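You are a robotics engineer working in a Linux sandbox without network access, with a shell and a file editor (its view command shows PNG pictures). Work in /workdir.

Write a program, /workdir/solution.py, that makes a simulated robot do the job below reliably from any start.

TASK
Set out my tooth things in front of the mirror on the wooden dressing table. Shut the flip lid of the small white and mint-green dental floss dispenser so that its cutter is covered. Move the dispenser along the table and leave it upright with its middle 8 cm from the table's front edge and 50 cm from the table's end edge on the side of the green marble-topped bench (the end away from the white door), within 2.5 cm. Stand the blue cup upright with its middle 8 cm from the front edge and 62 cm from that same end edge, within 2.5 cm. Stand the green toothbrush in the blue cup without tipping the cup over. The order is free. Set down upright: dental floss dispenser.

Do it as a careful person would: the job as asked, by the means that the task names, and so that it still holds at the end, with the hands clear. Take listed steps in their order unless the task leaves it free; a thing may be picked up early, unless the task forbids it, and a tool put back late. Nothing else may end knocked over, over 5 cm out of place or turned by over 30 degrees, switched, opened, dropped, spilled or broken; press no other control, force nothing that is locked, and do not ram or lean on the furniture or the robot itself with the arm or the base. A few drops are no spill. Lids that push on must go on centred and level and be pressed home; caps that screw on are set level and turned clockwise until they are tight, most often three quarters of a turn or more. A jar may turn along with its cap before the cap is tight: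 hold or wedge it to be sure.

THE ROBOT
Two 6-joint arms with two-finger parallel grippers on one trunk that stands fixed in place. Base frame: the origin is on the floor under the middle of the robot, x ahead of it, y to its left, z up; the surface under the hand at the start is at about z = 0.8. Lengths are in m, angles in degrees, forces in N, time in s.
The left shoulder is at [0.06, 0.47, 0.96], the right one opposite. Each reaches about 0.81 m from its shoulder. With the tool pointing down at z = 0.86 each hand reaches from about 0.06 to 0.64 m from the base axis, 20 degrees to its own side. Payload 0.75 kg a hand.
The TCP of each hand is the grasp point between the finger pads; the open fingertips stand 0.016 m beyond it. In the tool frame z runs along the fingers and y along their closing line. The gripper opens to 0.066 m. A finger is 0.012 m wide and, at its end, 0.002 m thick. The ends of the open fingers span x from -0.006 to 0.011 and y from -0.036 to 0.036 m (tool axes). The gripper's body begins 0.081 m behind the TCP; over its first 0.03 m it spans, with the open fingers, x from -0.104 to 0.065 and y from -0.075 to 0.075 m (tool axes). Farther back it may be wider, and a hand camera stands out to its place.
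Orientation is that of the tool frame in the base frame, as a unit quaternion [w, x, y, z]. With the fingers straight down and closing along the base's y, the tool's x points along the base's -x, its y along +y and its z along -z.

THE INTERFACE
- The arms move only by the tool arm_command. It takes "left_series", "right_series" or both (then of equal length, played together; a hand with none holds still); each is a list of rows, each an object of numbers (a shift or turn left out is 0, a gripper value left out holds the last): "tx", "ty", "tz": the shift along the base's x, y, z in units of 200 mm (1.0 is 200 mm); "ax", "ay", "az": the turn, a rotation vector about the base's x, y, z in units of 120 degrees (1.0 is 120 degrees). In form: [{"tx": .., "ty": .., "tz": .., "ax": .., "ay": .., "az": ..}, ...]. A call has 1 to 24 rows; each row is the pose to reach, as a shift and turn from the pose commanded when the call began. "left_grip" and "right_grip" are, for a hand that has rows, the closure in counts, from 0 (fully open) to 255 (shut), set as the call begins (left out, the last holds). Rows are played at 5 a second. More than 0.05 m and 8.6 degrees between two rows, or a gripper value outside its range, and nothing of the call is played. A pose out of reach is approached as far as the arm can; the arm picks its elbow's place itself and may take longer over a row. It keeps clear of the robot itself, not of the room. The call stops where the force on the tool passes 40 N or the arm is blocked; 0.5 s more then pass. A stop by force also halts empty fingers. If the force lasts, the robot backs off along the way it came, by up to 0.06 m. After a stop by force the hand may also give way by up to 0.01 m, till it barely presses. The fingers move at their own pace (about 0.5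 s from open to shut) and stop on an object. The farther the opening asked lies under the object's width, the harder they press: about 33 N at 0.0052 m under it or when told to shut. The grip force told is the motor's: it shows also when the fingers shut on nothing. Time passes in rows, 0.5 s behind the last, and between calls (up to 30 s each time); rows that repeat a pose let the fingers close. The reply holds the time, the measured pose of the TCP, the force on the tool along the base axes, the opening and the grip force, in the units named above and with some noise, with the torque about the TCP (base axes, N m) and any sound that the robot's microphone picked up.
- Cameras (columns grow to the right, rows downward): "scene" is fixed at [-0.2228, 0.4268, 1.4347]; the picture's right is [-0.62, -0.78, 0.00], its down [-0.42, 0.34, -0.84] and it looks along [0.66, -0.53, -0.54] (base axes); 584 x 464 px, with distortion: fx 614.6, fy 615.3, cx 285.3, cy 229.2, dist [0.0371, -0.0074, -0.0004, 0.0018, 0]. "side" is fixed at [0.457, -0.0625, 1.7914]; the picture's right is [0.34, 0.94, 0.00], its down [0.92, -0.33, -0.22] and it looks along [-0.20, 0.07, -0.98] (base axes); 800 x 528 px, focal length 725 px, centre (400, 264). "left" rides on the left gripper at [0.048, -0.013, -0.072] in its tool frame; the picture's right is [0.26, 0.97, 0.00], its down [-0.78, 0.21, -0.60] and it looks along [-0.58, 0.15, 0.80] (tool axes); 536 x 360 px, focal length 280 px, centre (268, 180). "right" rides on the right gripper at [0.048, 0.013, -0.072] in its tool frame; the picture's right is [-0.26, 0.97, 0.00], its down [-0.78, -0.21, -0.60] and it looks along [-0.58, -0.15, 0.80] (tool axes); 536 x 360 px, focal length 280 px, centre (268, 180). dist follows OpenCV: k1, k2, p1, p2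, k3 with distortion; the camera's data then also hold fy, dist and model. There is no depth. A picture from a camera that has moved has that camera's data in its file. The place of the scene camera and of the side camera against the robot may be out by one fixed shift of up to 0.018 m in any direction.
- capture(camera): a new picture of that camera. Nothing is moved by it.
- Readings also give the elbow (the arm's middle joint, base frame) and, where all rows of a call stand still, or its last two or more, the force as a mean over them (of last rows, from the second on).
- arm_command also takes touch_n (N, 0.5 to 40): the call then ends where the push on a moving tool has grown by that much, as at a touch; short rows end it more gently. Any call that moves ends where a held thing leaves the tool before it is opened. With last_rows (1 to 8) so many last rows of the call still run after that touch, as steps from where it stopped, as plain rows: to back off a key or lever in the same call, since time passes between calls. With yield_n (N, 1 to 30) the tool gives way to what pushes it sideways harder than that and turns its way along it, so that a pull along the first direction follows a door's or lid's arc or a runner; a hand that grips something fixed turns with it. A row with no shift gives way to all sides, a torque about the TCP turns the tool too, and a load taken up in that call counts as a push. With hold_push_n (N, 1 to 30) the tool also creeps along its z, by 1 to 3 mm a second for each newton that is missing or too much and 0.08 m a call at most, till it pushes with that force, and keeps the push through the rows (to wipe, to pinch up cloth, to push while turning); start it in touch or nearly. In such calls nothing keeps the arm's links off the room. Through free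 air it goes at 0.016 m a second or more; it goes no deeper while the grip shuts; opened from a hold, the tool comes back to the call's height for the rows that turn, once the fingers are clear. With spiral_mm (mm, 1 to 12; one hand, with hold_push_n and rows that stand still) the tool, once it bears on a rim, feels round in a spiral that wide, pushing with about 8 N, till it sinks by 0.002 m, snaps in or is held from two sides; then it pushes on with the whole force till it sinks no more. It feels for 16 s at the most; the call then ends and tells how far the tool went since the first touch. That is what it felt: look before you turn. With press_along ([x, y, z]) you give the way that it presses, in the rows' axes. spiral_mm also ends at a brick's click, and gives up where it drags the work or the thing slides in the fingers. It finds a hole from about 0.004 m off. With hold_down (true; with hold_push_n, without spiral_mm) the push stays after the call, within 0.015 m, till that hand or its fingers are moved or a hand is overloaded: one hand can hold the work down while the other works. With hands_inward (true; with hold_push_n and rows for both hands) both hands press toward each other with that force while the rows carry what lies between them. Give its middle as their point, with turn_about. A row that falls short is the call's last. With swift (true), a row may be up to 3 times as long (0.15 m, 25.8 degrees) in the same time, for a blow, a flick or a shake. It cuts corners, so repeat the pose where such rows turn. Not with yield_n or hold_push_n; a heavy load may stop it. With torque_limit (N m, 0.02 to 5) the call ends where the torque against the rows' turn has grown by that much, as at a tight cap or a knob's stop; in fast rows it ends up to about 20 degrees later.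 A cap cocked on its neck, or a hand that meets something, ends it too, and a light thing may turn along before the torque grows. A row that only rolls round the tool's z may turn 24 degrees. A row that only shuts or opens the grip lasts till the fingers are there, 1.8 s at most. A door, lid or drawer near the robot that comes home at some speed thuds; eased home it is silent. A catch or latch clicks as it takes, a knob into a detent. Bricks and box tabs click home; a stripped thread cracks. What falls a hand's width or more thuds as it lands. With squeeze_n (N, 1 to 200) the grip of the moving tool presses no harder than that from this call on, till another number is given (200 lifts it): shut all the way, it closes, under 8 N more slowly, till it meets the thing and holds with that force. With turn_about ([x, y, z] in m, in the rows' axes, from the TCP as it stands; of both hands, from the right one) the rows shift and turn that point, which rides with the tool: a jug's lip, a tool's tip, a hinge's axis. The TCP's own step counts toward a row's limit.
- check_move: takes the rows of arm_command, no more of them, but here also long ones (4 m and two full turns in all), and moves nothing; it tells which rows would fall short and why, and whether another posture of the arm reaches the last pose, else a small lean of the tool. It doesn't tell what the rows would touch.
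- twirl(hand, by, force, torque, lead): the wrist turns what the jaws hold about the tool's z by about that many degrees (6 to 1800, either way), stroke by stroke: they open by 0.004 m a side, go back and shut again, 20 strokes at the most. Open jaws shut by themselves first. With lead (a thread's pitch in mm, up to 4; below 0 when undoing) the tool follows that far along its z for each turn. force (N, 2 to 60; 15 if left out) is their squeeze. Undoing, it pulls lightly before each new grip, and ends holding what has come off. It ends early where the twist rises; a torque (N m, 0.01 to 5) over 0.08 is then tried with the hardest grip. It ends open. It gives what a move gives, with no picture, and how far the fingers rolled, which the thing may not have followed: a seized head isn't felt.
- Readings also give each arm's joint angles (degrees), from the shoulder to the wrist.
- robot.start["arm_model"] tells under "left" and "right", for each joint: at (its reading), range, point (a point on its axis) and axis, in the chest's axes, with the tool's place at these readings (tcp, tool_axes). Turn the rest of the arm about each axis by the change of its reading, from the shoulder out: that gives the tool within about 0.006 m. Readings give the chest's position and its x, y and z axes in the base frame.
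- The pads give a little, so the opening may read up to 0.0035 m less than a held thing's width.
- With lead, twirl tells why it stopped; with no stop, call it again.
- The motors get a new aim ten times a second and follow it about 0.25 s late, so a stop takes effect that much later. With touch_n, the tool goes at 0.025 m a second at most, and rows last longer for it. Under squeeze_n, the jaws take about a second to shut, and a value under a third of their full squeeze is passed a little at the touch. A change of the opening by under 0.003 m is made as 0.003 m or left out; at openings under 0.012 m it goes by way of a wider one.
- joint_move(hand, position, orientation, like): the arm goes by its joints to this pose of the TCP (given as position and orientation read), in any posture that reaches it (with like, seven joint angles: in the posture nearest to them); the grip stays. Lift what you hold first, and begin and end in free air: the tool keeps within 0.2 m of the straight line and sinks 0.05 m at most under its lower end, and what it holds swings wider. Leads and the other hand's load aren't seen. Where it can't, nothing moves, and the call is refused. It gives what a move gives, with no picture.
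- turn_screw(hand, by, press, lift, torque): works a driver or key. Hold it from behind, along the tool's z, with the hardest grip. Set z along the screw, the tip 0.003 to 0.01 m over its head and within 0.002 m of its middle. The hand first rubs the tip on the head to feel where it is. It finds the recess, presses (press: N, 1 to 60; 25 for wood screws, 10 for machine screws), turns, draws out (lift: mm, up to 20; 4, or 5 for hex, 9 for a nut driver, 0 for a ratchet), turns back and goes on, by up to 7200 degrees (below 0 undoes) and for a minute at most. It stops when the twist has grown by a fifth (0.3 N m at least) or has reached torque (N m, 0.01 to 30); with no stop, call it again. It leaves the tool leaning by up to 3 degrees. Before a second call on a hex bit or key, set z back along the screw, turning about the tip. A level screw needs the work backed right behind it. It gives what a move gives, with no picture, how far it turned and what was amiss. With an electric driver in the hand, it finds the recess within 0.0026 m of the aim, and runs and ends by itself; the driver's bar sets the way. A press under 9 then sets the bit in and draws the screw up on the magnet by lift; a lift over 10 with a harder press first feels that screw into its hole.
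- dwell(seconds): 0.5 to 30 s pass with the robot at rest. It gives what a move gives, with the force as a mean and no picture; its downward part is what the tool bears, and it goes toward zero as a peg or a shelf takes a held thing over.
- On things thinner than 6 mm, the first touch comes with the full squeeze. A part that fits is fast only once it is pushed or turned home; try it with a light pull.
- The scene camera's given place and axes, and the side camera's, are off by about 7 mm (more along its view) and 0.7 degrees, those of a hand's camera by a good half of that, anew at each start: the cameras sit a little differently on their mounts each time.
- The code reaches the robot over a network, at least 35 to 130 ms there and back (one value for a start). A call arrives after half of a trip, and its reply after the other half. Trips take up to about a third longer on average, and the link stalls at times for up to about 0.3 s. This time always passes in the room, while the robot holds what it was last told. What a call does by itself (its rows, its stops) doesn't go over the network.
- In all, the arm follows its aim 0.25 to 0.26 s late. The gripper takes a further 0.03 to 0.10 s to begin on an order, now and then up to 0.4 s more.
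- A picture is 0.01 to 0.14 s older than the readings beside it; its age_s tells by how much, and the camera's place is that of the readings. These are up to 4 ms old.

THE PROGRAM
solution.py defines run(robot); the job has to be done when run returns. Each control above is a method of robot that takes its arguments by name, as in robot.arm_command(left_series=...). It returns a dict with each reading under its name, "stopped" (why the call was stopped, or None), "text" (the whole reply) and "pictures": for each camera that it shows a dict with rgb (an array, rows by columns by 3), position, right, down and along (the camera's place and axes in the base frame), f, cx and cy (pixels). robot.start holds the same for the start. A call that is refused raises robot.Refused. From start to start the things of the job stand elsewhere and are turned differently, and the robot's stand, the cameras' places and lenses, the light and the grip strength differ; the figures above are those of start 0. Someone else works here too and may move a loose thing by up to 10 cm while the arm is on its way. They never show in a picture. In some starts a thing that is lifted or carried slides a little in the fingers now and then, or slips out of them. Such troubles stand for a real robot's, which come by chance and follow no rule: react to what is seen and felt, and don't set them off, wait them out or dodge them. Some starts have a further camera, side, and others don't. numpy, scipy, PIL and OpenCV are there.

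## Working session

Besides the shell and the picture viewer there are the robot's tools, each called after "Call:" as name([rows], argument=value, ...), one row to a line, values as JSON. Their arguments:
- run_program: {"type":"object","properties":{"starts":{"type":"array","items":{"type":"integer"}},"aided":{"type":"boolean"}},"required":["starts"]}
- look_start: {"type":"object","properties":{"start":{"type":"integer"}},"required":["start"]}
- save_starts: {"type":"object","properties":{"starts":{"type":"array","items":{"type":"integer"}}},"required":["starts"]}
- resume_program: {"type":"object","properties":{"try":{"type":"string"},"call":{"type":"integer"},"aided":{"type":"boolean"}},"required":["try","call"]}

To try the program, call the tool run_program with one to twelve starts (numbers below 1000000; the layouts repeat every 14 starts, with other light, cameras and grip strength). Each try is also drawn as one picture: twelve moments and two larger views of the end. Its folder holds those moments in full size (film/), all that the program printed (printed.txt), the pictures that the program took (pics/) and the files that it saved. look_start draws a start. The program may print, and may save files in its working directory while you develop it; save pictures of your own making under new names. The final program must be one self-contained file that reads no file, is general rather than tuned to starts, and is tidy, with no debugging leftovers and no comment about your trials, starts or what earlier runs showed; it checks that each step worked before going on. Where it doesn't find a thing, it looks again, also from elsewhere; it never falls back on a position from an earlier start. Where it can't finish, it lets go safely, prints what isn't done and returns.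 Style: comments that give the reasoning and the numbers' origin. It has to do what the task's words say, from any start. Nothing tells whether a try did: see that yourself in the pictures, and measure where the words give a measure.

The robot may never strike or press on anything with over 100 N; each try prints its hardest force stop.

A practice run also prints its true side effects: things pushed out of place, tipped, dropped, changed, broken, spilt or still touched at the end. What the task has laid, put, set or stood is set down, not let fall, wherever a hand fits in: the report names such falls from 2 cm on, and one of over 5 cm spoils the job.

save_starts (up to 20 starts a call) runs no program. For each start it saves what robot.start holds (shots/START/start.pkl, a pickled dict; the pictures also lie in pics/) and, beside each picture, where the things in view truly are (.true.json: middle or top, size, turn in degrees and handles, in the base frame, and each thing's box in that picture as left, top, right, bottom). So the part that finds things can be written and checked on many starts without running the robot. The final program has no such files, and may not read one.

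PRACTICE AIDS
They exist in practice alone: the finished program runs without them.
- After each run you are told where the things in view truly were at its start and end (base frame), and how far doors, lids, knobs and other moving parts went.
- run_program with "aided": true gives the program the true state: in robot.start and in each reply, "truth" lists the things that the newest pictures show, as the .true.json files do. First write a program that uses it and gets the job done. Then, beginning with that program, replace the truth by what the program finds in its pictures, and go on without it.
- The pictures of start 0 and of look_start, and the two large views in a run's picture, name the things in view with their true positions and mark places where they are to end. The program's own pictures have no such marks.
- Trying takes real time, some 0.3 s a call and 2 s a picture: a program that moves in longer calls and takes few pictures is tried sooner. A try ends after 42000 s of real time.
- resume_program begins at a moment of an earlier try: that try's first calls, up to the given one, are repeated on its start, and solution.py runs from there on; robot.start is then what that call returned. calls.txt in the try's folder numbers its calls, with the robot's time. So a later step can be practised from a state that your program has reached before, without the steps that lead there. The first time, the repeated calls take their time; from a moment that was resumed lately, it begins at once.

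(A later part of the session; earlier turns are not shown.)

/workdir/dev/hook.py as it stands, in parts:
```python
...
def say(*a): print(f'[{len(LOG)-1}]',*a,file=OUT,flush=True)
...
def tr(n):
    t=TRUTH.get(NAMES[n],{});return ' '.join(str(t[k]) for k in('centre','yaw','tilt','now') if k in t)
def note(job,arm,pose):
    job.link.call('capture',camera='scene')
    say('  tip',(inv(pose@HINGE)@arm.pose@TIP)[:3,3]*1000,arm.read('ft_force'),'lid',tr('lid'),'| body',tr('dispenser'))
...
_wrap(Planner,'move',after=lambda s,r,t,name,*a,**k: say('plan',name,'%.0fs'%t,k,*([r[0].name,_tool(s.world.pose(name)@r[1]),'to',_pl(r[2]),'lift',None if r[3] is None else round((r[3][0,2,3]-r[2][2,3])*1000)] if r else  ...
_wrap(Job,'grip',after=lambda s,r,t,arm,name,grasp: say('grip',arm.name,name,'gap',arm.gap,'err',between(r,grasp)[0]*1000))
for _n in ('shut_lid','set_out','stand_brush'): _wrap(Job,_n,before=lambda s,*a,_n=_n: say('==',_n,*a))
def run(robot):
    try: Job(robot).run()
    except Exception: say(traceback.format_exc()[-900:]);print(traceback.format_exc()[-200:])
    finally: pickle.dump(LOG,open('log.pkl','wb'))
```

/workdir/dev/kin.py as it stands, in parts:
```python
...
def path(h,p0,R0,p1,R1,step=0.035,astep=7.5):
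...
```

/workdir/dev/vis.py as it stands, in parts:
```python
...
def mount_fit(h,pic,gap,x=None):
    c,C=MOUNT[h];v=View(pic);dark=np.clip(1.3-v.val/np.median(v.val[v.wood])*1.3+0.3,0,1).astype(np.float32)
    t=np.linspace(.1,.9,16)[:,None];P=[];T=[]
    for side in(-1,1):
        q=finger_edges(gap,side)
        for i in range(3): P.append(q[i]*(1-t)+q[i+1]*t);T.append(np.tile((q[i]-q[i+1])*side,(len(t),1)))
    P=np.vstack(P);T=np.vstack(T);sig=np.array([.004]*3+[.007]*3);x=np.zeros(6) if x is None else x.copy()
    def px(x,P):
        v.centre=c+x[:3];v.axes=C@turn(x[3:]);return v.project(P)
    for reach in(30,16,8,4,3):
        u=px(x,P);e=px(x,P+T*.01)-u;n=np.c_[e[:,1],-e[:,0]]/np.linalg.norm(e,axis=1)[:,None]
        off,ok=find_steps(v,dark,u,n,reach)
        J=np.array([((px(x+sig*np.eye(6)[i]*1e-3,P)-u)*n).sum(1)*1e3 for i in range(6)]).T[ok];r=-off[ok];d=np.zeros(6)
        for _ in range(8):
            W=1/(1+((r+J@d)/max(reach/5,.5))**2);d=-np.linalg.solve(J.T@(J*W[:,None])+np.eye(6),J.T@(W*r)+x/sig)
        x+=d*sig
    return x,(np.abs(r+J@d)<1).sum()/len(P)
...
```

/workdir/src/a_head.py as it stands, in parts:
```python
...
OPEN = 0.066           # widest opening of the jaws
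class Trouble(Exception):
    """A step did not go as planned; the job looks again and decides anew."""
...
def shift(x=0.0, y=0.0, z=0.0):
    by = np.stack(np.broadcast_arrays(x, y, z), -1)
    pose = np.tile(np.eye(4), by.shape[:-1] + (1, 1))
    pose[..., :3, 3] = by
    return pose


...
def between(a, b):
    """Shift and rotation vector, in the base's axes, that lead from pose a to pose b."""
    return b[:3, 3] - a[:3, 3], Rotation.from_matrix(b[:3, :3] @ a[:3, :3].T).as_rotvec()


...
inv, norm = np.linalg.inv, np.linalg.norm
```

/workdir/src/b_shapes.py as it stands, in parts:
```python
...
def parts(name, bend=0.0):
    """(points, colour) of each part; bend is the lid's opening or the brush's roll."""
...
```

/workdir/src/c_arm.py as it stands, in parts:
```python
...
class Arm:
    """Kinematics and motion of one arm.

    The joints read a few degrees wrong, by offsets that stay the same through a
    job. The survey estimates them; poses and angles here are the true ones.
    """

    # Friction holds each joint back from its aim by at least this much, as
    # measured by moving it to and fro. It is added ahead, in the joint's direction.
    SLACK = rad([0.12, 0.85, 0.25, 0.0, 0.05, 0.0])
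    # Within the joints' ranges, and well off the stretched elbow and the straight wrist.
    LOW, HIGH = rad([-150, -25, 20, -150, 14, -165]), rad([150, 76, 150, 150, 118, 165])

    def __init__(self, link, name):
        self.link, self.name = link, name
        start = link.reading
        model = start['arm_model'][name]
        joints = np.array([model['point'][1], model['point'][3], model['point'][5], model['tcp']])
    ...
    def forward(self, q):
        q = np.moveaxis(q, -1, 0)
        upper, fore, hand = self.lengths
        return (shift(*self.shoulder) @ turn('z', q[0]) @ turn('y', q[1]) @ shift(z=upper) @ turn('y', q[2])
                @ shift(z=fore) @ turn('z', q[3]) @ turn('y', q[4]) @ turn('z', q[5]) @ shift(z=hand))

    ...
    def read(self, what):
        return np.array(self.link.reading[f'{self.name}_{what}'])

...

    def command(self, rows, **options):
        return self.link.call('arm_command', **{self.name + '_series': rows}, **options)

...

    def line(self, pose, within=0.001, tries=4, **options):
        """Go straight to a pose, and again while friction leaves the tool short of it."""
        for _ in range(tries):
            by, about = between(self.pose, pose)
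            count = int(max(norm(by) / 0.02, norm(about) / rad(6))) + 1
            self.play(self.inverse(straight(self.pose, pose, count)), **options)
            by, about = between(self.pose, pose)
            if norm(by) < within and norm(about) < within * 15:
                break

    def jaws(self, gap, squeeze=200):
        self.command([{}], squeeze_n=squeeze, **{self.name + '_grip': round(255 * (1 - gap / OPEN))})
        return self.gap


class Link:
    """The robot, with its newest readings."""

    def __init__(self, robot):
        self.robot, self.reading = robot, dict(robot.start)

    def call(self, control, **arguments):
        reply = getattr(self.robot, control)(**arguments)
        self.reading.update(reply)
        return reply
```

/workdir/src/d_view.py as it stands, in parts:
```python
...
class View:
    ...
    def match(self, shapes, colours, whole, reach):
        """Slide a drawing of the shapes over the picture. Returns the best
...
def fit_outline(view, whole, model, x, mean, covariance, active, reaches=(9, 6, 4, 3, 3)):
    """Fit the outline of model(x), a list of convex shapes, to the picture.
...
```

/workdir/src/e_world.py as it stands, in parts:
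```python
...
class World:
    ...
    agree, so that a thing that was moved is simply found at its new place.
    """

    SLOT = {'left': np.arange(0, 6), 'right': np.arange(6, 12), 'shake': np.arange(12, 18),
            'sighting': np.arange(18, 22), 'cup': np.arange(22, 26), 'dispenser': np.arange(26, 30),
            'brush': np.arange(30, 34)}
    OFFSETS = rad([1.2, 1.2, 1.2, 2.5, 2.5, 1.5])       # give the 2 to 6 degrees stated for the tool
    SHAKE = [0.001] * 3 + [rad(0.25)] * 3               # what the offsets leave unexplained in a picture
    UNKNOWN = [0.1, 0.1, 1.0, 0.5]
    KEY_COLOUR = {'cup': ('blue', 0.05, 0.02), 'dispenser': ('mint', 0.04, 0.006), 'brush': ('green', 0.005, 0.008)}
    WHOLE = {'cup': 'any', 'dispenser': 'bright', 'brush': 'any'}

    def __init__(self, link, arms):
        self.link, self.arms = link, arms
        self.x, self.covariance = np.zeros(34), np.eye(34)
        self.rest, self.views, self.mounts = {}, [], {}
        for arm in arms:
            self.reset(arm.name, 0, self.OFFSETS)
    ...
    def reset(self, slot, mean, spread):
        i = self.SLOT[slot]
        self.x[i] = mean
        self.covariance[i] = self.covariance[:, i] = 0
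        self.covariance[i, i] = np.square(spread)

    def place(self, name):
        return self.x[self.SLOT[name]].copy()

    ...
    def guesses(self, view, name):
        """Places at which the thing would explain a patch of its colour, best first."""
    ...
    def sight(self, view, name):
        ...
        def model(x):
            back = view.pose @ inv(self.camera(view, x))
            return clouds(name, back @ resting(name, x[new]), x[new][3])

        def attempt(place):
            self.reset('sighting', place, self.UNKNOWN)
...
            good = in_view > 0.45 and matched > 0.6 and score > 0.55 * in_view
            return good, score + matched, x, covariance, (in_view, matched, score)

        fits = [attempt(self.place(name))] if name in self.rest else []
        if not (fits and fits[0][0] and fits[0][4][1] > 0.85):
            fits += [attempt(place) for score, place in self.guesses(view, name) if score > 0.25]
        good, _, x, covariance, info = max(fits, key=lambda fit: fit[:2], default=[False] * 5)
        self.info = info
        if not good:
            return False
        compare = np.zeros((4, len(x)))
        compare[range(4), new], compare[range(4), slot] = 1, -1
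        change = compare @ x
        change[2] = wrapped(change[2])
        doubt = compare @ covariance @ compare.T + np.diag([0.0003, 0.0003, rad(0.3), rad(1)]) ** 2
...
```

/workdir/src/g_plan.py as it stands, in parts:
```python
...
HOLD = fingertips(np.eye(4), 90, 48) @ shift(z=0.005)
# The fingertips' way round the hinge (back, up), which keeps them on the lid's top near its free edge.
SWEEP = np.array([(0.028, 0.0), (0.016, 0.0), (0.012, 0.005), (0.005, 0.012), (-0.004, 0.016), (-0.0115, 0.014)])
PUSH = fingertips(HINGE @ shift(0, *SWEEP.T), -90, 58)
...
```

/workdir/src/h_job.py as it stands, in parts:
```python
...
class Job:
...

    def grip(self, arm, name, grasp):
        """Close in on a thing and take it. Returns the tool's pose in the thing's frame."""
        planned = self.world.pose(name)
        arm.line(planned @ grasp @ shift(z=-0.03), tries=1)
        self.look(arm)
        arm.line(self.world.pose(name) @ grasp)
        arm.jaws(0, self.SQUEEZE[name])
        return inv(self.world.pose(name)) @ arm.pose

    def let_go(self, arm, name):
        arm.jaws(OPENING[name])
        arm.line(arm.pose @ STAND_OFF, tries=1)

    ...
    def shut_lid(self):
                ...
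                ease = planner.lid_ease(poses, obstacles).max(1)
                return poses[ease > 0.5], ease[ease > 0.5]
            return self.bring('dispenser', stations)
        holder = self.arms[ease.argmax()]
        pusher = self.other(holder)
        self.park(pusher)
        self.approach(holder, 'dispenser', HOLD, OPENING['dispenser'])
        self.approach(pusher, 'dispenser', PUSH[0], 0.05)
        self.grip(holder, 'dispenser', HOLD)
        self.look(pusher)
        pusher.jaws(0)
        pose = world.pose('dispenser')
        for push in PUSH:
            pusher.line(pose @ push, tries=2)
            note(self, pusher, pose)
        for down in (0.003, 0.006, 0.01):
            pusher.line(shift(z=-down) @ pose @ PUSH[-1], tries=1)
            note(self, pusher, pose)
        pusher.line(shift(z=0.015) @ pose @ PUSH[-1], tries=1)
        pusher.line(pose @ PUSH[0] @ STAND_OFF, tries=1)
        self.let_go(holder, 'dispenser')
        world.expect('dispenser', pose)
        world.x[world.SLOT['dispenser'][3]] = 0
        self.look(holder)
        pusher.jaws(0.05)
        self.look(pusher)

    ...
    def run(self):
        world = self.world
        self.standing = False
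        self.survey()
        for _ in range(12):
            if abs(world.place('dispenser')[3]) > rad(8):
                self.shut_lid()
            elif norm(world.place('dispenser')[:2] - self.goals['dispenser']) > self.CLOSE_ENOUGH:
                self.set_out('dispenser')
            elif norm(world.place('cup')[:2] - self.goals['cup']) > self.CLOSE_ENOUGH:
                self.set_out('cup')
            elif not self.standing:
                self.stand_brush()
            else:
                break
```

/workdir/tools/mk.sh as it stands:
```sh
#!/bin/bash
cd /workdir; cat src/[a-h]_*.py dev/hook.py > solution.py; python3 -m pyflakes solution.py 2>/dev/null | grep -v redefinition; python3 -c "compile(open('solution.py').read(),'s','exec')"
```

View /workdir/view/a.png

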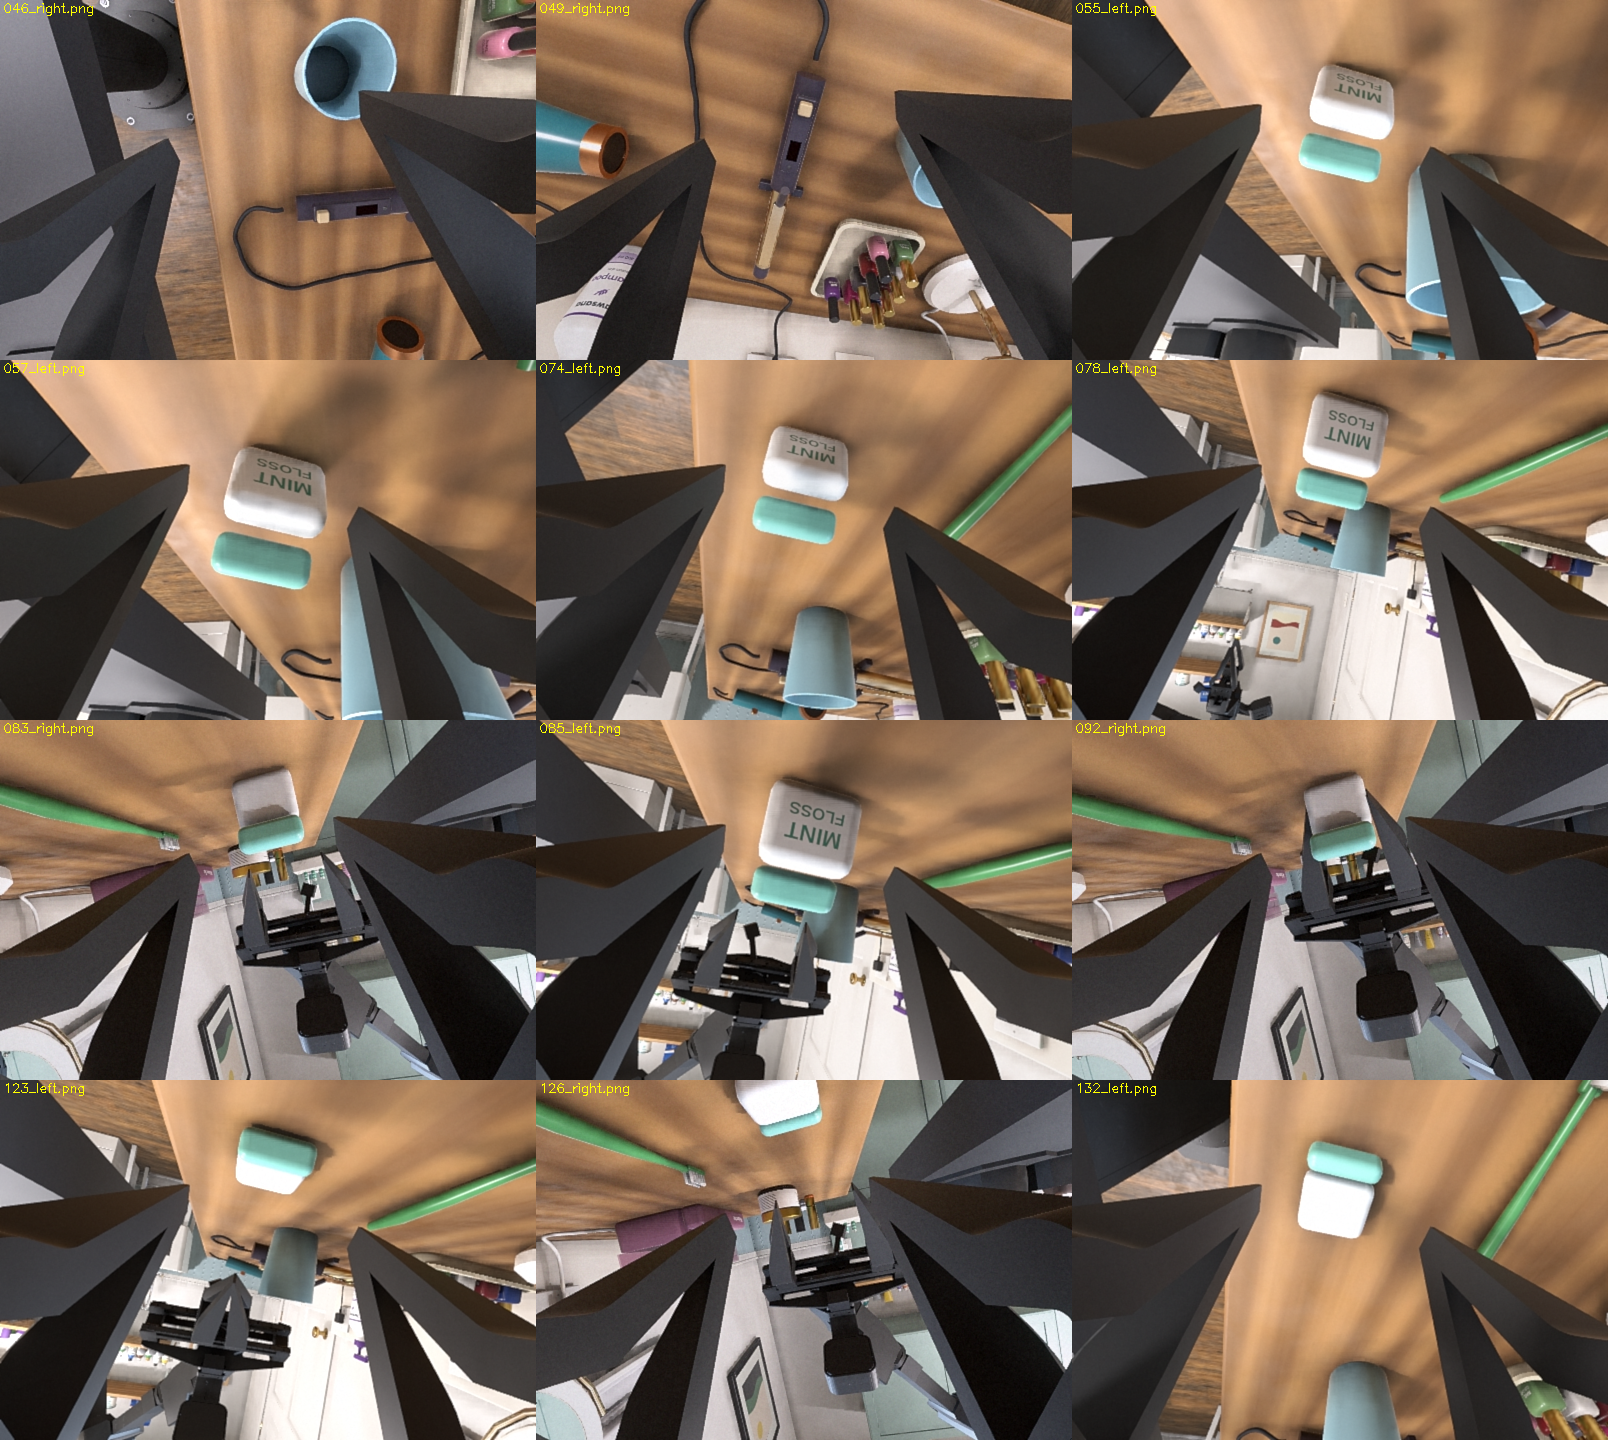

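```bash
cd /workdir; cat > tools/ed.py <<'E'
def sub(f,a,b):
    f='/workdir/'+f;s=open(f).read();assert s.count(a)==1,(f,a,s.count(a));open(f,'w').write(s.replace(a,b))
def cut(f,a,b,new):
    f='/workdir/'+f;s=open(f).read();assert s.count(a)==1,(f,a,s.count(a));i=s.index(a);j=s.index(b,i+1) if b else len(s);open(f,'w').write(s[:i]+new+s[j:])
E
python3 - <<'E'
import pickle,sys
sys.path.insert(0,'tools');from ed import *
L=pickle.load(open('runs/010_start2/log.pkl','rb'))
print(L[98][2].keys());print(L[98][2]['text'])
sub('src/c_arm.py',"SLACK = rad([0.12, 0.85, 0.25, 0.0, 0.05, 0.0])","SLACK = rad([0.15, 0.9, 0.3, 0.0, 0.05, 0.0])")
cut('src/c_arm.py',"    def command(self","    def line(",'''    def send(self, aims, **options):
        """Command joint aims, the first of which is the present one. The rows count from it."""
        poses = self.forward(np.array(aims) - self.offsets)
        for first in range(0, len(poses) - 1, 24):
            steps = [between(poses[first], pose) for pose in poses[first + 1:first + 25]]
            rows = [dict(zip(('tx', 'ty', 'tz', 'ax', 'ay', 'az'), np.r_[by / 0.2, about / rad(120)].tolist()))
                    for by, about in steps]
            stopped = self.link.call('arm_command', **{self.name + '_series': rows}, **options)['stopped']
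            if stopped:
                raise Trouble(f'the {self.name} arm was stopped: {stopped}')

    def play(self, path, **options):
        """Follow a list of joint angles."""
        last = self.q
        aims = [last + self.slack]
        for q in path:
            ahead = np.where(abs(q - last) > rad(0.06), np.sign(q - last) * self.SLACK, self.slack)
            pending = [q + ahead] + [last + ahead] * int(abs(ahead - self.slack).max() > rad(0.5))
            while pending:                  # halve each step until it fits into a row
                by, about = between(self.forward(aims[-1]), self.forward(pending[-1]))
                if norm(by) > 0.045 or max(norm(about), abs(pending[-1] - aims[-1]).max()) > rad(8.3):
                    pending.append((aims[-1] + pending[-1]) / 2)
                else:
                    aims.append(pending.pop())
            last, self.slack = q, ahead
        self.send(aims, **options)

''')
cut('src/c_arm.py',"    def jaws(","class Link",'''    def jaws(self, gap, squeeze=200):
        """Set the jaws. The joints' lead is taken back meanwhile, or the hand would creep on."""
        lead, self.slack = self.slack, np.zeros(6)
        self.send([self.q + lead, self.q], squeeze_n=squeeze, **{self.name + '_grip': round(255 * (1 - gap / OPEN))})
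        return self.gap


''')
cut('src/e_world.py',"        def attempt(place):","        good, _, x,",'''        def attempt(place=None):
            if place is None:       # start from what is known, and stay near it
                order = np.arange(len(self.x))
                order[new] = slot
                self.x, self.covariance = self.x[order], self.covariance[np.ix_(order, order)]
                self.covariance[new, new] += np.square(self.NUDGED)
            else:
                self.reset('sighting', place, self.UNKNOWN)
            x, covariance, in_view, matched = fit_outline(view, self.WHOLE[name], model, self.x, self.x, self.covariance, active)
            score = view.match(model(x), [colour for _, colour in parts(name)], self.WHOLE[name], 0)[0]
            good = in_view > 0.45 and matched > 0.6 and score > 0.55 * in_view
            return good, score + matched, x, covariance, (in_view, matched, score)

        fits = [attempt()] if name in self.rest else []
        if not (fits and fits[0][0] and fits[0][4][1] > 0.8):
            fits += [attempt(place) for score, place in self.guesses(view, name) if score > 0.25]
''')
sub('src/e_world.py',"    UNKNOWN = [0.1, 0.1, 1.0, 0.5]\n","    UNKNOWN, NUDGED = [0.1, 0.1, 1.0, 0.5], [0.003, 0.003, 0.05, 0.1]\n")
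sub('src/g_plan.py',"[(0.028, 0.0), (0.016, 0.0), (0.012, 0.005), (0.005, 0.012), (-0.004, 0.016), (-0.0115, 0.014)]","[(0.028, 0.0), (0.017, 0.0), (0.0135, 0.0055), (0.0065, 0.0135), (-0.003, 0.019), (-0.0135, 0.0205)]")
cut('src/h_job.py',"        self.grip(holder, 'dispenser', HOLD)","        self.let_go(holder",'''        held = inv(self.grip(holder, 'dispenser', HOLD, 200))
        pusher.jaws(0)
        for push in PUSH:
            pose = holder.pose @ held
            pusher.line(pose @ push, tries=3)
            note(self, pusher, holder.pose @ held)
        for _ in range(9):
            pose = holder.pose @ held
            goal = pose @ PUSH[-1]
            goal[2, 3] = pusher.pose[2, 3] - 0.004
            pusher.line(goal, tries=1)
            note(self, pusher, holder.pose @ held)
            if tr('lid').endswith(' 0.0') or float(tr('lid').split()[-1]) < 2:
                break
        pusher.line(shift(z=0.012) @ pose @ PUSH[-1], tries=3)
        note(self, pusher, holder.pose @ held)
        pusher.line(pose @ PUSH[-1] @ shift(z=-0.09), tries=1)
''')
sub('src/h_job.py',"def grip(self, arm, name, grasp):","def grip(self, arm, name, grasp, squeeze=None):")
sub('src/h_job.py',"arm.jaws(0, self.SQUEEZE[name])","arm.jaws(0, squeeze or self.SQUEEZE[name])")
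sub('src/h_job.py',"        for _ in range(12):\n            if abs(world.place('dispenser')[3]) > rad(8):","        for _ in range(8):\n            if abs(world.place('dispenser')[3]) > rad(20):")
sub('dev/hook.py',"after=lambda s,r,t,arm,name,grasp:","after=lambda s,r,t,arm,name,grasp,*a:")
sub('dev/hook.py',"say(traceback.format_exc()[-900:]);print(traceback.format_exc()[-200:])","say(traceback.format_exc()[-400:])")
sub('dev/hook.py',"job.link.call('capture',camera='scene')","job.link.call('capture',camera=arm.name)")
E
tools/mk.sh
```

```text
dict_keys(['stopped', 'text', 't', 'left_position', 'left_orientation', 'left_ft_force', 'left_wrist_torque', 'left_finger_gap', 'left_finger_force', 'left_joint angles', 'left_elbow', 'right_position', 'right_orientation', 'right_ft_force', 'right_wrist_torque', 'right_finger_gap', 'right_finger_force', 'right_joint angles', 'right_elbow', "right joints allow a turn about the tool's z of", 'chest position', 'chest axes', 'truth', 'pictures'])
t: 145.0
left_position: [0.3394, 0.1314, 0.8282]
left_orientation: [0.297, 0.626, 0.668, -0.272]
left_ft_force: [4.0, 2.6, 0.9]
left_wrist_torque: [-0.32, 0.23, -0.27]
left_finger_gap: 0.0391
left_finger_force: 18.9
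left_joint angles: [35.6, 22.0, 0.0, 125.3, 93.4, 34.4, -133.7]
left_elbow: [0.1961, 0.372, 1.2159]
right_position: [0.3496, 0.1067, 0.8699]
right_orientation: [0.357, -0.593, 0.626, 0.36]
right_ft_force: [-4.2, -9.5, 12.9]
right_wrist_torque: [-0.13, -0.07, -0.12]
right_finger_gap: 0.0
right_finger_force: 24.5
right_joint angles: [54.6, 42.9, 0.0, 82.1, 91.6, 29.3, -108.4]
right_elbow: [0.2039, -0.2679, 1.1389]
right joints allow a turn about the tool's z of: [280.0, -60.0]
chest position: [-0.0001, 0.0001, 0.96]
chest axes: [[1.0, 0.0, 0.0001], [0.0, 1.0, 0.0], [-0.0001, 0.0, 1.0]]
```

Call:
run_program(starts=[2,8,5,11], aided=true)

```text
start 2: the program ran to its end; ended at 208 s after 146 calls; force stops 0; side effects: none; picture: runs/011_start2/film.png
truly, at the start (base frame, m): dental floss box lid middle [0.352, -0.013, 0.842], turned to 110.0 degrees (shut 0.0, open 130.0); dental floss box middle [0.36, 0.001, 0.818], turned 149.0 degrees; dressing table top [0.362, -0.06, 0.8], turned -90.0 degrees; rinse cup middle [0.408, -0.091, 0.843], turned 111.0 degrees; toothbrush middle [0.443, 0.114, 0.808], turned 92.0 degrees; curling iron switch middle [0.396, -0.23, 0.841], slid to 0.0 (shut 0.0, open 0.022); curling iron middle [0.513, -0.23, 0.821], turned 0.0 degrees; mirror face middle [0.623, 0.1, 1.035], turned to 0.0 degrees (shut 0.0, open 40.0); hair wax jar lid middle [0.4, 0.382, 0.843], turned -91.0 degrees; nail polish bottle cap middle [0.574, -0.078, 0.855], turned -85.0 degrees; nail polish bottle cap middle [0.574, -0.042, 0.855], turned -82.0 degrees; curling iron clamp middle [0.546, -0.23, 0.844], turned to -0.0 degrees (shut 0.0, open 25.0); hair wax jar middle [0.4, 0.382, 0.823], turned -91.0 degrees; nail polish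 bottle middle [0.574, -0.078, 0.825], turned -85.0 degrees; lighted mirror dial middle [0.586, 0.1, 0.835], turned to 0.0 degrees (shut 0.0, open 120.0); nail polish bottle middle [0.574, -0.042, 0.825], turned -82.0 degrees
truly, at the end (base frame, m): dental floss box lid middle [0.353, 0.156, 0.842], turned to -0.0 degrees (shut 0.0, open 130.0); dental floss box middle [0.353, 0.155, 0.818], turned 179.0 degrees; dressing table top [0.362, -0.06, 0.8], turned -90.0 degrees; rinse cup middle [0.469, -0.07, 0.843], turned 111.0 degrees; toothbrush middle [0.443, 0.114, 0.808], turned 92.0 degrees; curling iron switch middle [0.396, -0.23, 0.841], slid to 0.0 (shut 0.0, open 0.022); curling iron middle [0.513, -0.23, 0.821], turned 0.0 degrees; nail polish bottle cap middle [0.574, -0.078, 0.855], turned -85.0 degrees; curling iron clamp middle [0.546, -0.23, 0.844], turned to -0.0 degrees (shut 0.0, open 25.0); nail polish bottle cap middle [0.574, -0.042, 0.855], turned -82.0 degrees; nail polish bottle middle [0.574, -0.078, 0.825], turned -85.0 degrees; nail polish bottle middle [0.574, -0.042, 0.825], turned -82.0 degrees; nail polish bottle cap middle [0.61, -0.078, 0.855], turned -81.0 degrees; nail polish bottle cap middle [0.61, -0.043, 0.855], turned -94.0 degrees; nail polish bottle middle [0.61, -0.078, 0.825], turned -81.0 degrees; curling iron cord middle [0.548, -0.279, 0.809]
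truly, parts that move: dental floss box lid turns from 0 (shut) to 130 (open) degrees: 110 at the start, -0 to 110 on the way, -0 at the end; curling iron switch slides from 0 (shut) to 22 (open) mm: 0 at the start, 0 to 0 on the way, 0 at the end; mirror face turns from 0 (shut) to 40 (open) degrees: 0 at the start, 0 to 0 on the way, 0 at the end; curling iron clamp turns from 0 (shut) to 25 (open) degrees: -0 at the start, -0 to -0 on the way, -0 at the end; lighted mirror dial turns from 0 (shut) to 120 (open) degrees: 0 at the start, 0 to 0 on the way, 0 at the end; hair dryer switch slides from 0 (shut) to 24 (open) mm: -0 at the start, -0 to -0 on the way, -0 at the end; center dresser drawer slides from 0 (shut) to 328 (open) mm: 0 at the start, 0 to 0 on the way, 0 at the end; heated roller set switch slides from 0 (shut) to 16 (open) mm: 0 at the start, 0 to 0 on the way, 0 at the end

start 8: the program ran to its end; ended at 292 s after 198 calls; force stops 0; side effects: none; picture: runs/011_start8/film.png
truly, at the start (base frame, m): dental floss box lid middle [0.371, -0.071, 0.842], turned to 110.0 degrees (shut 0.0, open 130.0); dental floss box middle [0.384, -0.06, 0.818], turned 131.0 degrees; dressing table top [0.362, -0.16, 0.8], turned -90.0 degrees; rinse cup middle [0.397, -0.18, 0.843], turned 27.0 degrees; toothbrush middle [0.451, 0.071, 0.808], turned 91.0 degrees; curling iron switch middle [0.396, -0.33, 0.841], slid to 0.0 (shut 0.0, open 0.022); hair wax jar lid middle [0.4, 0.282, 0.843], turned -91.0 degrees; hair wax jar middle [0.4, 0.282, 0.823], turned -91.0 degrees; mirror face middle [0.623, 0.0, 1.035], turned to 0.0 degrees (shut 0.0, open 40.0); nail polish bottle cap middle [0.574, -0.178, 0.855], turned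 -85.0 degrees; nail polish bottle cap middle [0.574, -0.142, 0.855], turned -82.0 degrees; curling iron middle [0.513, -0.33, 0.821], turned 0.0 degrees; curling iron clamp middle [0.546, -0.33, 0.844], turned to -0.0 degrees (shut 0.0, open 25.0); nail polish bottle middle [0.574, -0.178, 0.825], turned -85.0 degrees; nail polish bottle middle [0.574, -0.142, 0.825], turned -82.0 degrees; nail polish bottle cap middle [0.61, -0.178, 0.855], turned -81.0 degrees
truly, at the end (base frame, m): dental floss box lid middle [0.353, 0.057, 0.842], turned to -0.0 degrees (shut 0.0, open 130.0); dental floss box middle [0.353, 0.057, 0.818], turned 0.0 degrees; dressing table top [0.362, -0.16, 0.8], turned -90.0 degrees; rinse cup middle [0.354, -0.06, 0.843], turned 25.0 degrees; toothbrush middle [0.377, -0.065, 0.888], turned -13.0 degrees; mirror face middle [0.623, 0.0, 1.035], turned to 0.0 degrees (shut 0.0, open 40.0); curling iron switch middle [0.396, -0.33, 0.841], slid to 0.0 (shut 0.0, open 0.022); nail polish bottle cap middle [0.574, -0.142, 0.855], turned -82.0 degrees; nail polish bottle cap middle [0.574, -0.178, 0.855], turned -85.0 degrees; lighted mirror dial middle [0.586, 0.0, 0.835], turned to 0.0 degrees (shut 0.0, open 120.0); nail polish bottle middle [0.574, -0.142, 0.825], turned -82.0 degrees; nail polish bottle cap middle [0.61, -0.143, 0.855], turned -94.0 degrees; hair dryer switch middle [0.393, -0.656, 0.843], slid to -0.0 (shut 0.0, open 0.024); curling iron middle [0.513, -0.33, 0.821], turned 0.0 degrees; nail polish bottle middle [0.574, -0.178, 0.825], turned -85.0 degrees; nail polish bottle cap middle [0.61, -0.178, 0.855], turned -81.0 degrees
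truly, parts that move: dental floss box lid turns from 0 (shut) to 130 (open) degrees: 110 at the start, -0 to 110.1 on the way, -0 at the end; curling iron switch slides from 0 (shut) to 22 (open) mm: 0 at the start, 0 to 0 on the way, 0 at the end; mirror face turns from 0 (shut) to 40 (open) degrees: 0 at the start, 0 to 0 on the way, 0 at the end; curling iron clamp turns from 0 (shut) to 25 (open) degrees: -0 at the start, -0 to -0 on the way, -0 at the end; hair dryer switch slides from 0 (shut) to 24 (open) mm: -0 at the start, -0 to -0 on the way, -0 at the end; lighted mirror dial turns from 0 (shut) to 120 (open) degrees: 0 at the start, 0 to 0 on the way, 0 at the end; heated roller set switch slides from 0 (shut) to 16 (open) mm: 0 at the start, 0 to 0 on the way, 0 at the end; claw hair clip jaw turns from 0 (shut) to 38 (open) degrees: -0 at the start, -0 to -0 on the way, -0 at the end

start 5: the program ran to its end; ended at 120 s after 65 calls; force stops 0; side effects: none; picture: runs/011_start5/film.png
truly, at the start (base frame, m): dental floss box lid middle [0.371, -0.114, 0.842], turned to 110.0 degrees (shut 0.0, open 130.0); dental floss box middle [0.357, -0.105, 0.818], turned -124.0 degrees; dressing table top [0.362, -0.11, 0.8], turned -90.0 degrees; rinse cup middle [0.44, -0.148, 0.843], turned -110.0 degrees; toothbrush middle [0.438, 0.137, 0.808], turned -85.0 degrees; curling iron switch middle [0.396, -0.28, 0.841], slid to 0.0 (shut 0.0, open 0.022); curling iron middle [0.513, -0.28, 0.821], turned 0.0 degrees; nail polish bottle cap middle [0.574, -0.128, 0.855], turned -85.0 degrees; mirror face middle [0.623, 0.05, 1.035], turned to 0.0 degrees (shut 0.0, open 40.0); nail polish bottle cap middle [0.574, -0.092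, 0.855], turned -82.0 degrees; curling iron clamp middle [0.546, -0.28, 0.844], turned to -0.0 degrees (shut 0.0, open 25.0); nail polish bottle middle [0.574, -0.128, 0.825], turned -85.0 degrees; nail polish bottle cap middle [0.61, -0.128, 0.855], turned -81.0 degrees; nail polish bottle middle [0.574, -0.092, 0.825], turned -82.0 degrees; nail polish bottle cap middle [0.61, -0.093, 0.855], turned -94.0 degrees; hair wax jar lid middle [0.4, 0.332, 0.843], turned -91.0 degrees
truly, at the end (base frame, m): dental floss box lid middle [0.363, 0.054, 0.842], turned to 110.0 degrees (shut 0.0, open 130.0); dental floss box middle [0.363, 0.038, 0.818], turned 0.0 degrees; dressing table top [0.362, -0.11, 0.8], turned -90.0 degrees; rinse cup middle [0.44, -0.148, 0.843], turned -110.0 degrees; toothbrush middle [0.438, 0.137, 0.808], turned -85.0 degrees; hair wax jar lid middle [0.4, 0.332, 0.843], turned -91.0 degrees; hair wax jar middle [0.4, 0.332, 0.823], turned -91.0 degrees; nail polish bottle cap middle [0.574, -0.092, 0.855], turned -82.0 degrees; nail polish bottle middle [0.574, -0.092, 0.825], turned -82.0 degrees; lighted mirror dial middle [0.586, 0.05, 0.835], turned to 0.0 degrees (shut 0.0, open 120.0); nail polish bottle cap middle [0.574, -0.128, 0.855], turned -85.0 degrees; nail polish bottle middle [0.574, -0.128, 0.825], turned -85.0 degrees; nail polish bottle cap middle [0.61, -0.093, 0.855], turned -94.0 degrees; heated roller set switch middle [0.528, 0.34, 0.841], slid to 0.0 (shut 0.0, open 0.016); nail polish bottle middle [0.61, -0.093, 0.825], turned -94.0 degrees; lighted mirror middle [0.622, 0.05, 0.918], turned -90.0 degrees
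truly, parts that move: dental floss box lid turns from 0 (shut) to 130 (open) degrees: 110 at the start, 110 to 110 on the way, 110 at the end; curling iron switch slides from 0 (shut) to 22 (open) mm: 0 at the start, 0 to 0 on the way, 0 at the end; mirror face turns from 0 (shut) to 40 (open) degrees: 0 at the start, 0 to 0 on the way, 0 at the end; curling iron clamp turns from 0 (shut) to 25 (open) degrees: -0 at the start, -0 to -0 on the way, -0 at the end; hair dryer switch slides from 0 (shut) to 24 (open) mm: -0 at the start, -0 to -0 on the way, -0 at the end; lighted mirror dial turns from 0 (shut) to 120 (open) degrees: 0 at the start, 0 to 0 on the way, 0 at the end; center dresser drawer slides from 0 (shut) to 328 (open) mm: 0 at the start, 0 to 0 on the way, 0 at the end; heated roller set switch slides from 0 (shut) to 16 (open) mm: 0 at the start, 0 to 0 on the way, 0 at the end

start 11: the program ran to its end; ended at 229 s after 151 calls; force stops 0; side effects: none; picture: runs/011_start11/film.png
truly, at the start (base frame, m): dental floss box lid middle [0.301, -0.071, 0.842], turned to 110.0 degrees (shut 0.0, open 130.0); dental floss box middle [0.317, -0.07, 0.818], turned 93.0 degrees; dressing table top [0.362, -0.16, 0.8], turned -90.0 degrees; rinse cup middle [0.431, -0.189, 0.843], turned 5.0 degrees; toothbrush middle [0.436, 0.083, 0.808], turned -112.0 degrees; curling iron switch middle [0.396, -0.33, 0.841], slid to 0.0 (shut 0.0, open 0.022); curling iron middle [0.513, -0.33, 0.821], turned 0.0 degrees; curling iron clamp middle [0.546, -0.33, 0.844], turned to -0.0 degrees (shut 0.0, open 25.0); nail polish bottle cap middle [0.574, -0.178, 0.855], turned -85.0 degrees; nail polish bottle cap middle [0.574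, -0.142, 0.855], turned -82.0 degrees; nail polish bottle cap middle [0.61, -0.178, 0.855], turned -81.0 degrees; nail polish bottle middle [0.574, -0.178, 0.825], turned -85.0 degrees; hair wax jar lid middle [0.4, 0.282, 0.843], turned -91.0 degrees; nail polish bottle cap middle [0.61, -0.143, 0.855], turned -94.0 degrees; nail polish bottle middle [0.574, -0.142, 0.825], turned -82.0 degrees; curling iron cord middle [0.548, -0.379, 0.809]
truly, at the end (base frame, m): dental floss box lid middle [0.349, 0.057, 0.842], turned to -0.0 degrees (shut 0.0, open 130.0); dental floss box middle [0.349, 0.056, 0.818], turned 180.0 degrees; dressing table top [0.362, -0.16, 0.8], turned -90.0 degrees; rinse cup middle [0.349, -0.066, 0.843], turned 10.0 degrees; toothbrush middle [0.436, 0.083, 0.808], turned -112.0 degrees; hair wax jar lid middle [0.4, 0.282, 0.843], turned -91.0 degrees; hair wax jar middle [0.4, 0.282, 0.823], turned -91.0 degrees; lighted mirror dial middle [0.586, 0.0, 0.835], turned to 0.0 degrees (shut 0.0, open 120.0); lighted mirror middle [0.622, 0.0, 0.918], turned -90.0 degrees; heated roller set switch middle [0.528, 0.29, 0.841], slid to 0.0 (shut 0.0, open 0.016); heated roller middle [0.577, 0.274, 0.861], turned -90.0 degrees; claw hair clip jaw middle [0.396, 0.362, 0.815], turned to -0.0 degrees (shut 0.0, open 38.0); claw hair clip middle [0.416, 0.361, 0.822], turned -92.0 degrees; nail polish bottle cap middle [0.574, -0.142, 0.855], turned -82.0 degrees; center dresser drawer middle [0.454, -0.16, 0.702], slid to 0.0 (shut 0.0, open 0.328); nail polish bottle middle [0.574, -0.142, 0.825], turned -82.0 degrees
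truly, parts that move: dental floss box lid turns from 0 (shut) to 130 (open) degrees: 110 at the start, -0 to 110 on the way, -0 at the end; curling iron switch slides from 0 (shut) to 22 (open) mm: 0 at the start, 0 to 0 on the way, 0 at the end; curling iron clamp turns from 0 (shut) to 25 (open) degrees: -0 at the start, -0 to -0 on the way, -0 at the end; mirror face turns from 0 (shut) to 40 (open) degrees: 0 at the start, 0 to 0 on the way, 0 at the end; lighted mirror dial turns from 0 (shut) to 120 (open) degrees: 0 at the start, 0 to 0 on the way, 0 at the end; heated roller set switch slides from 0 (shut) to 16 (open) mm: 0 at the start, 0 to 0 on the way, 0 at the end; claw hair clip jaw turns from 0 (shut) to 38 (open) degrees: -0 at the start, -0 to -0 on the way, -0 at the end; eye shadow compact lid turns from 0 (shut) to 115 (open) degrees: -0 at the start, -0 to -0 on the way, -0 at the end
```

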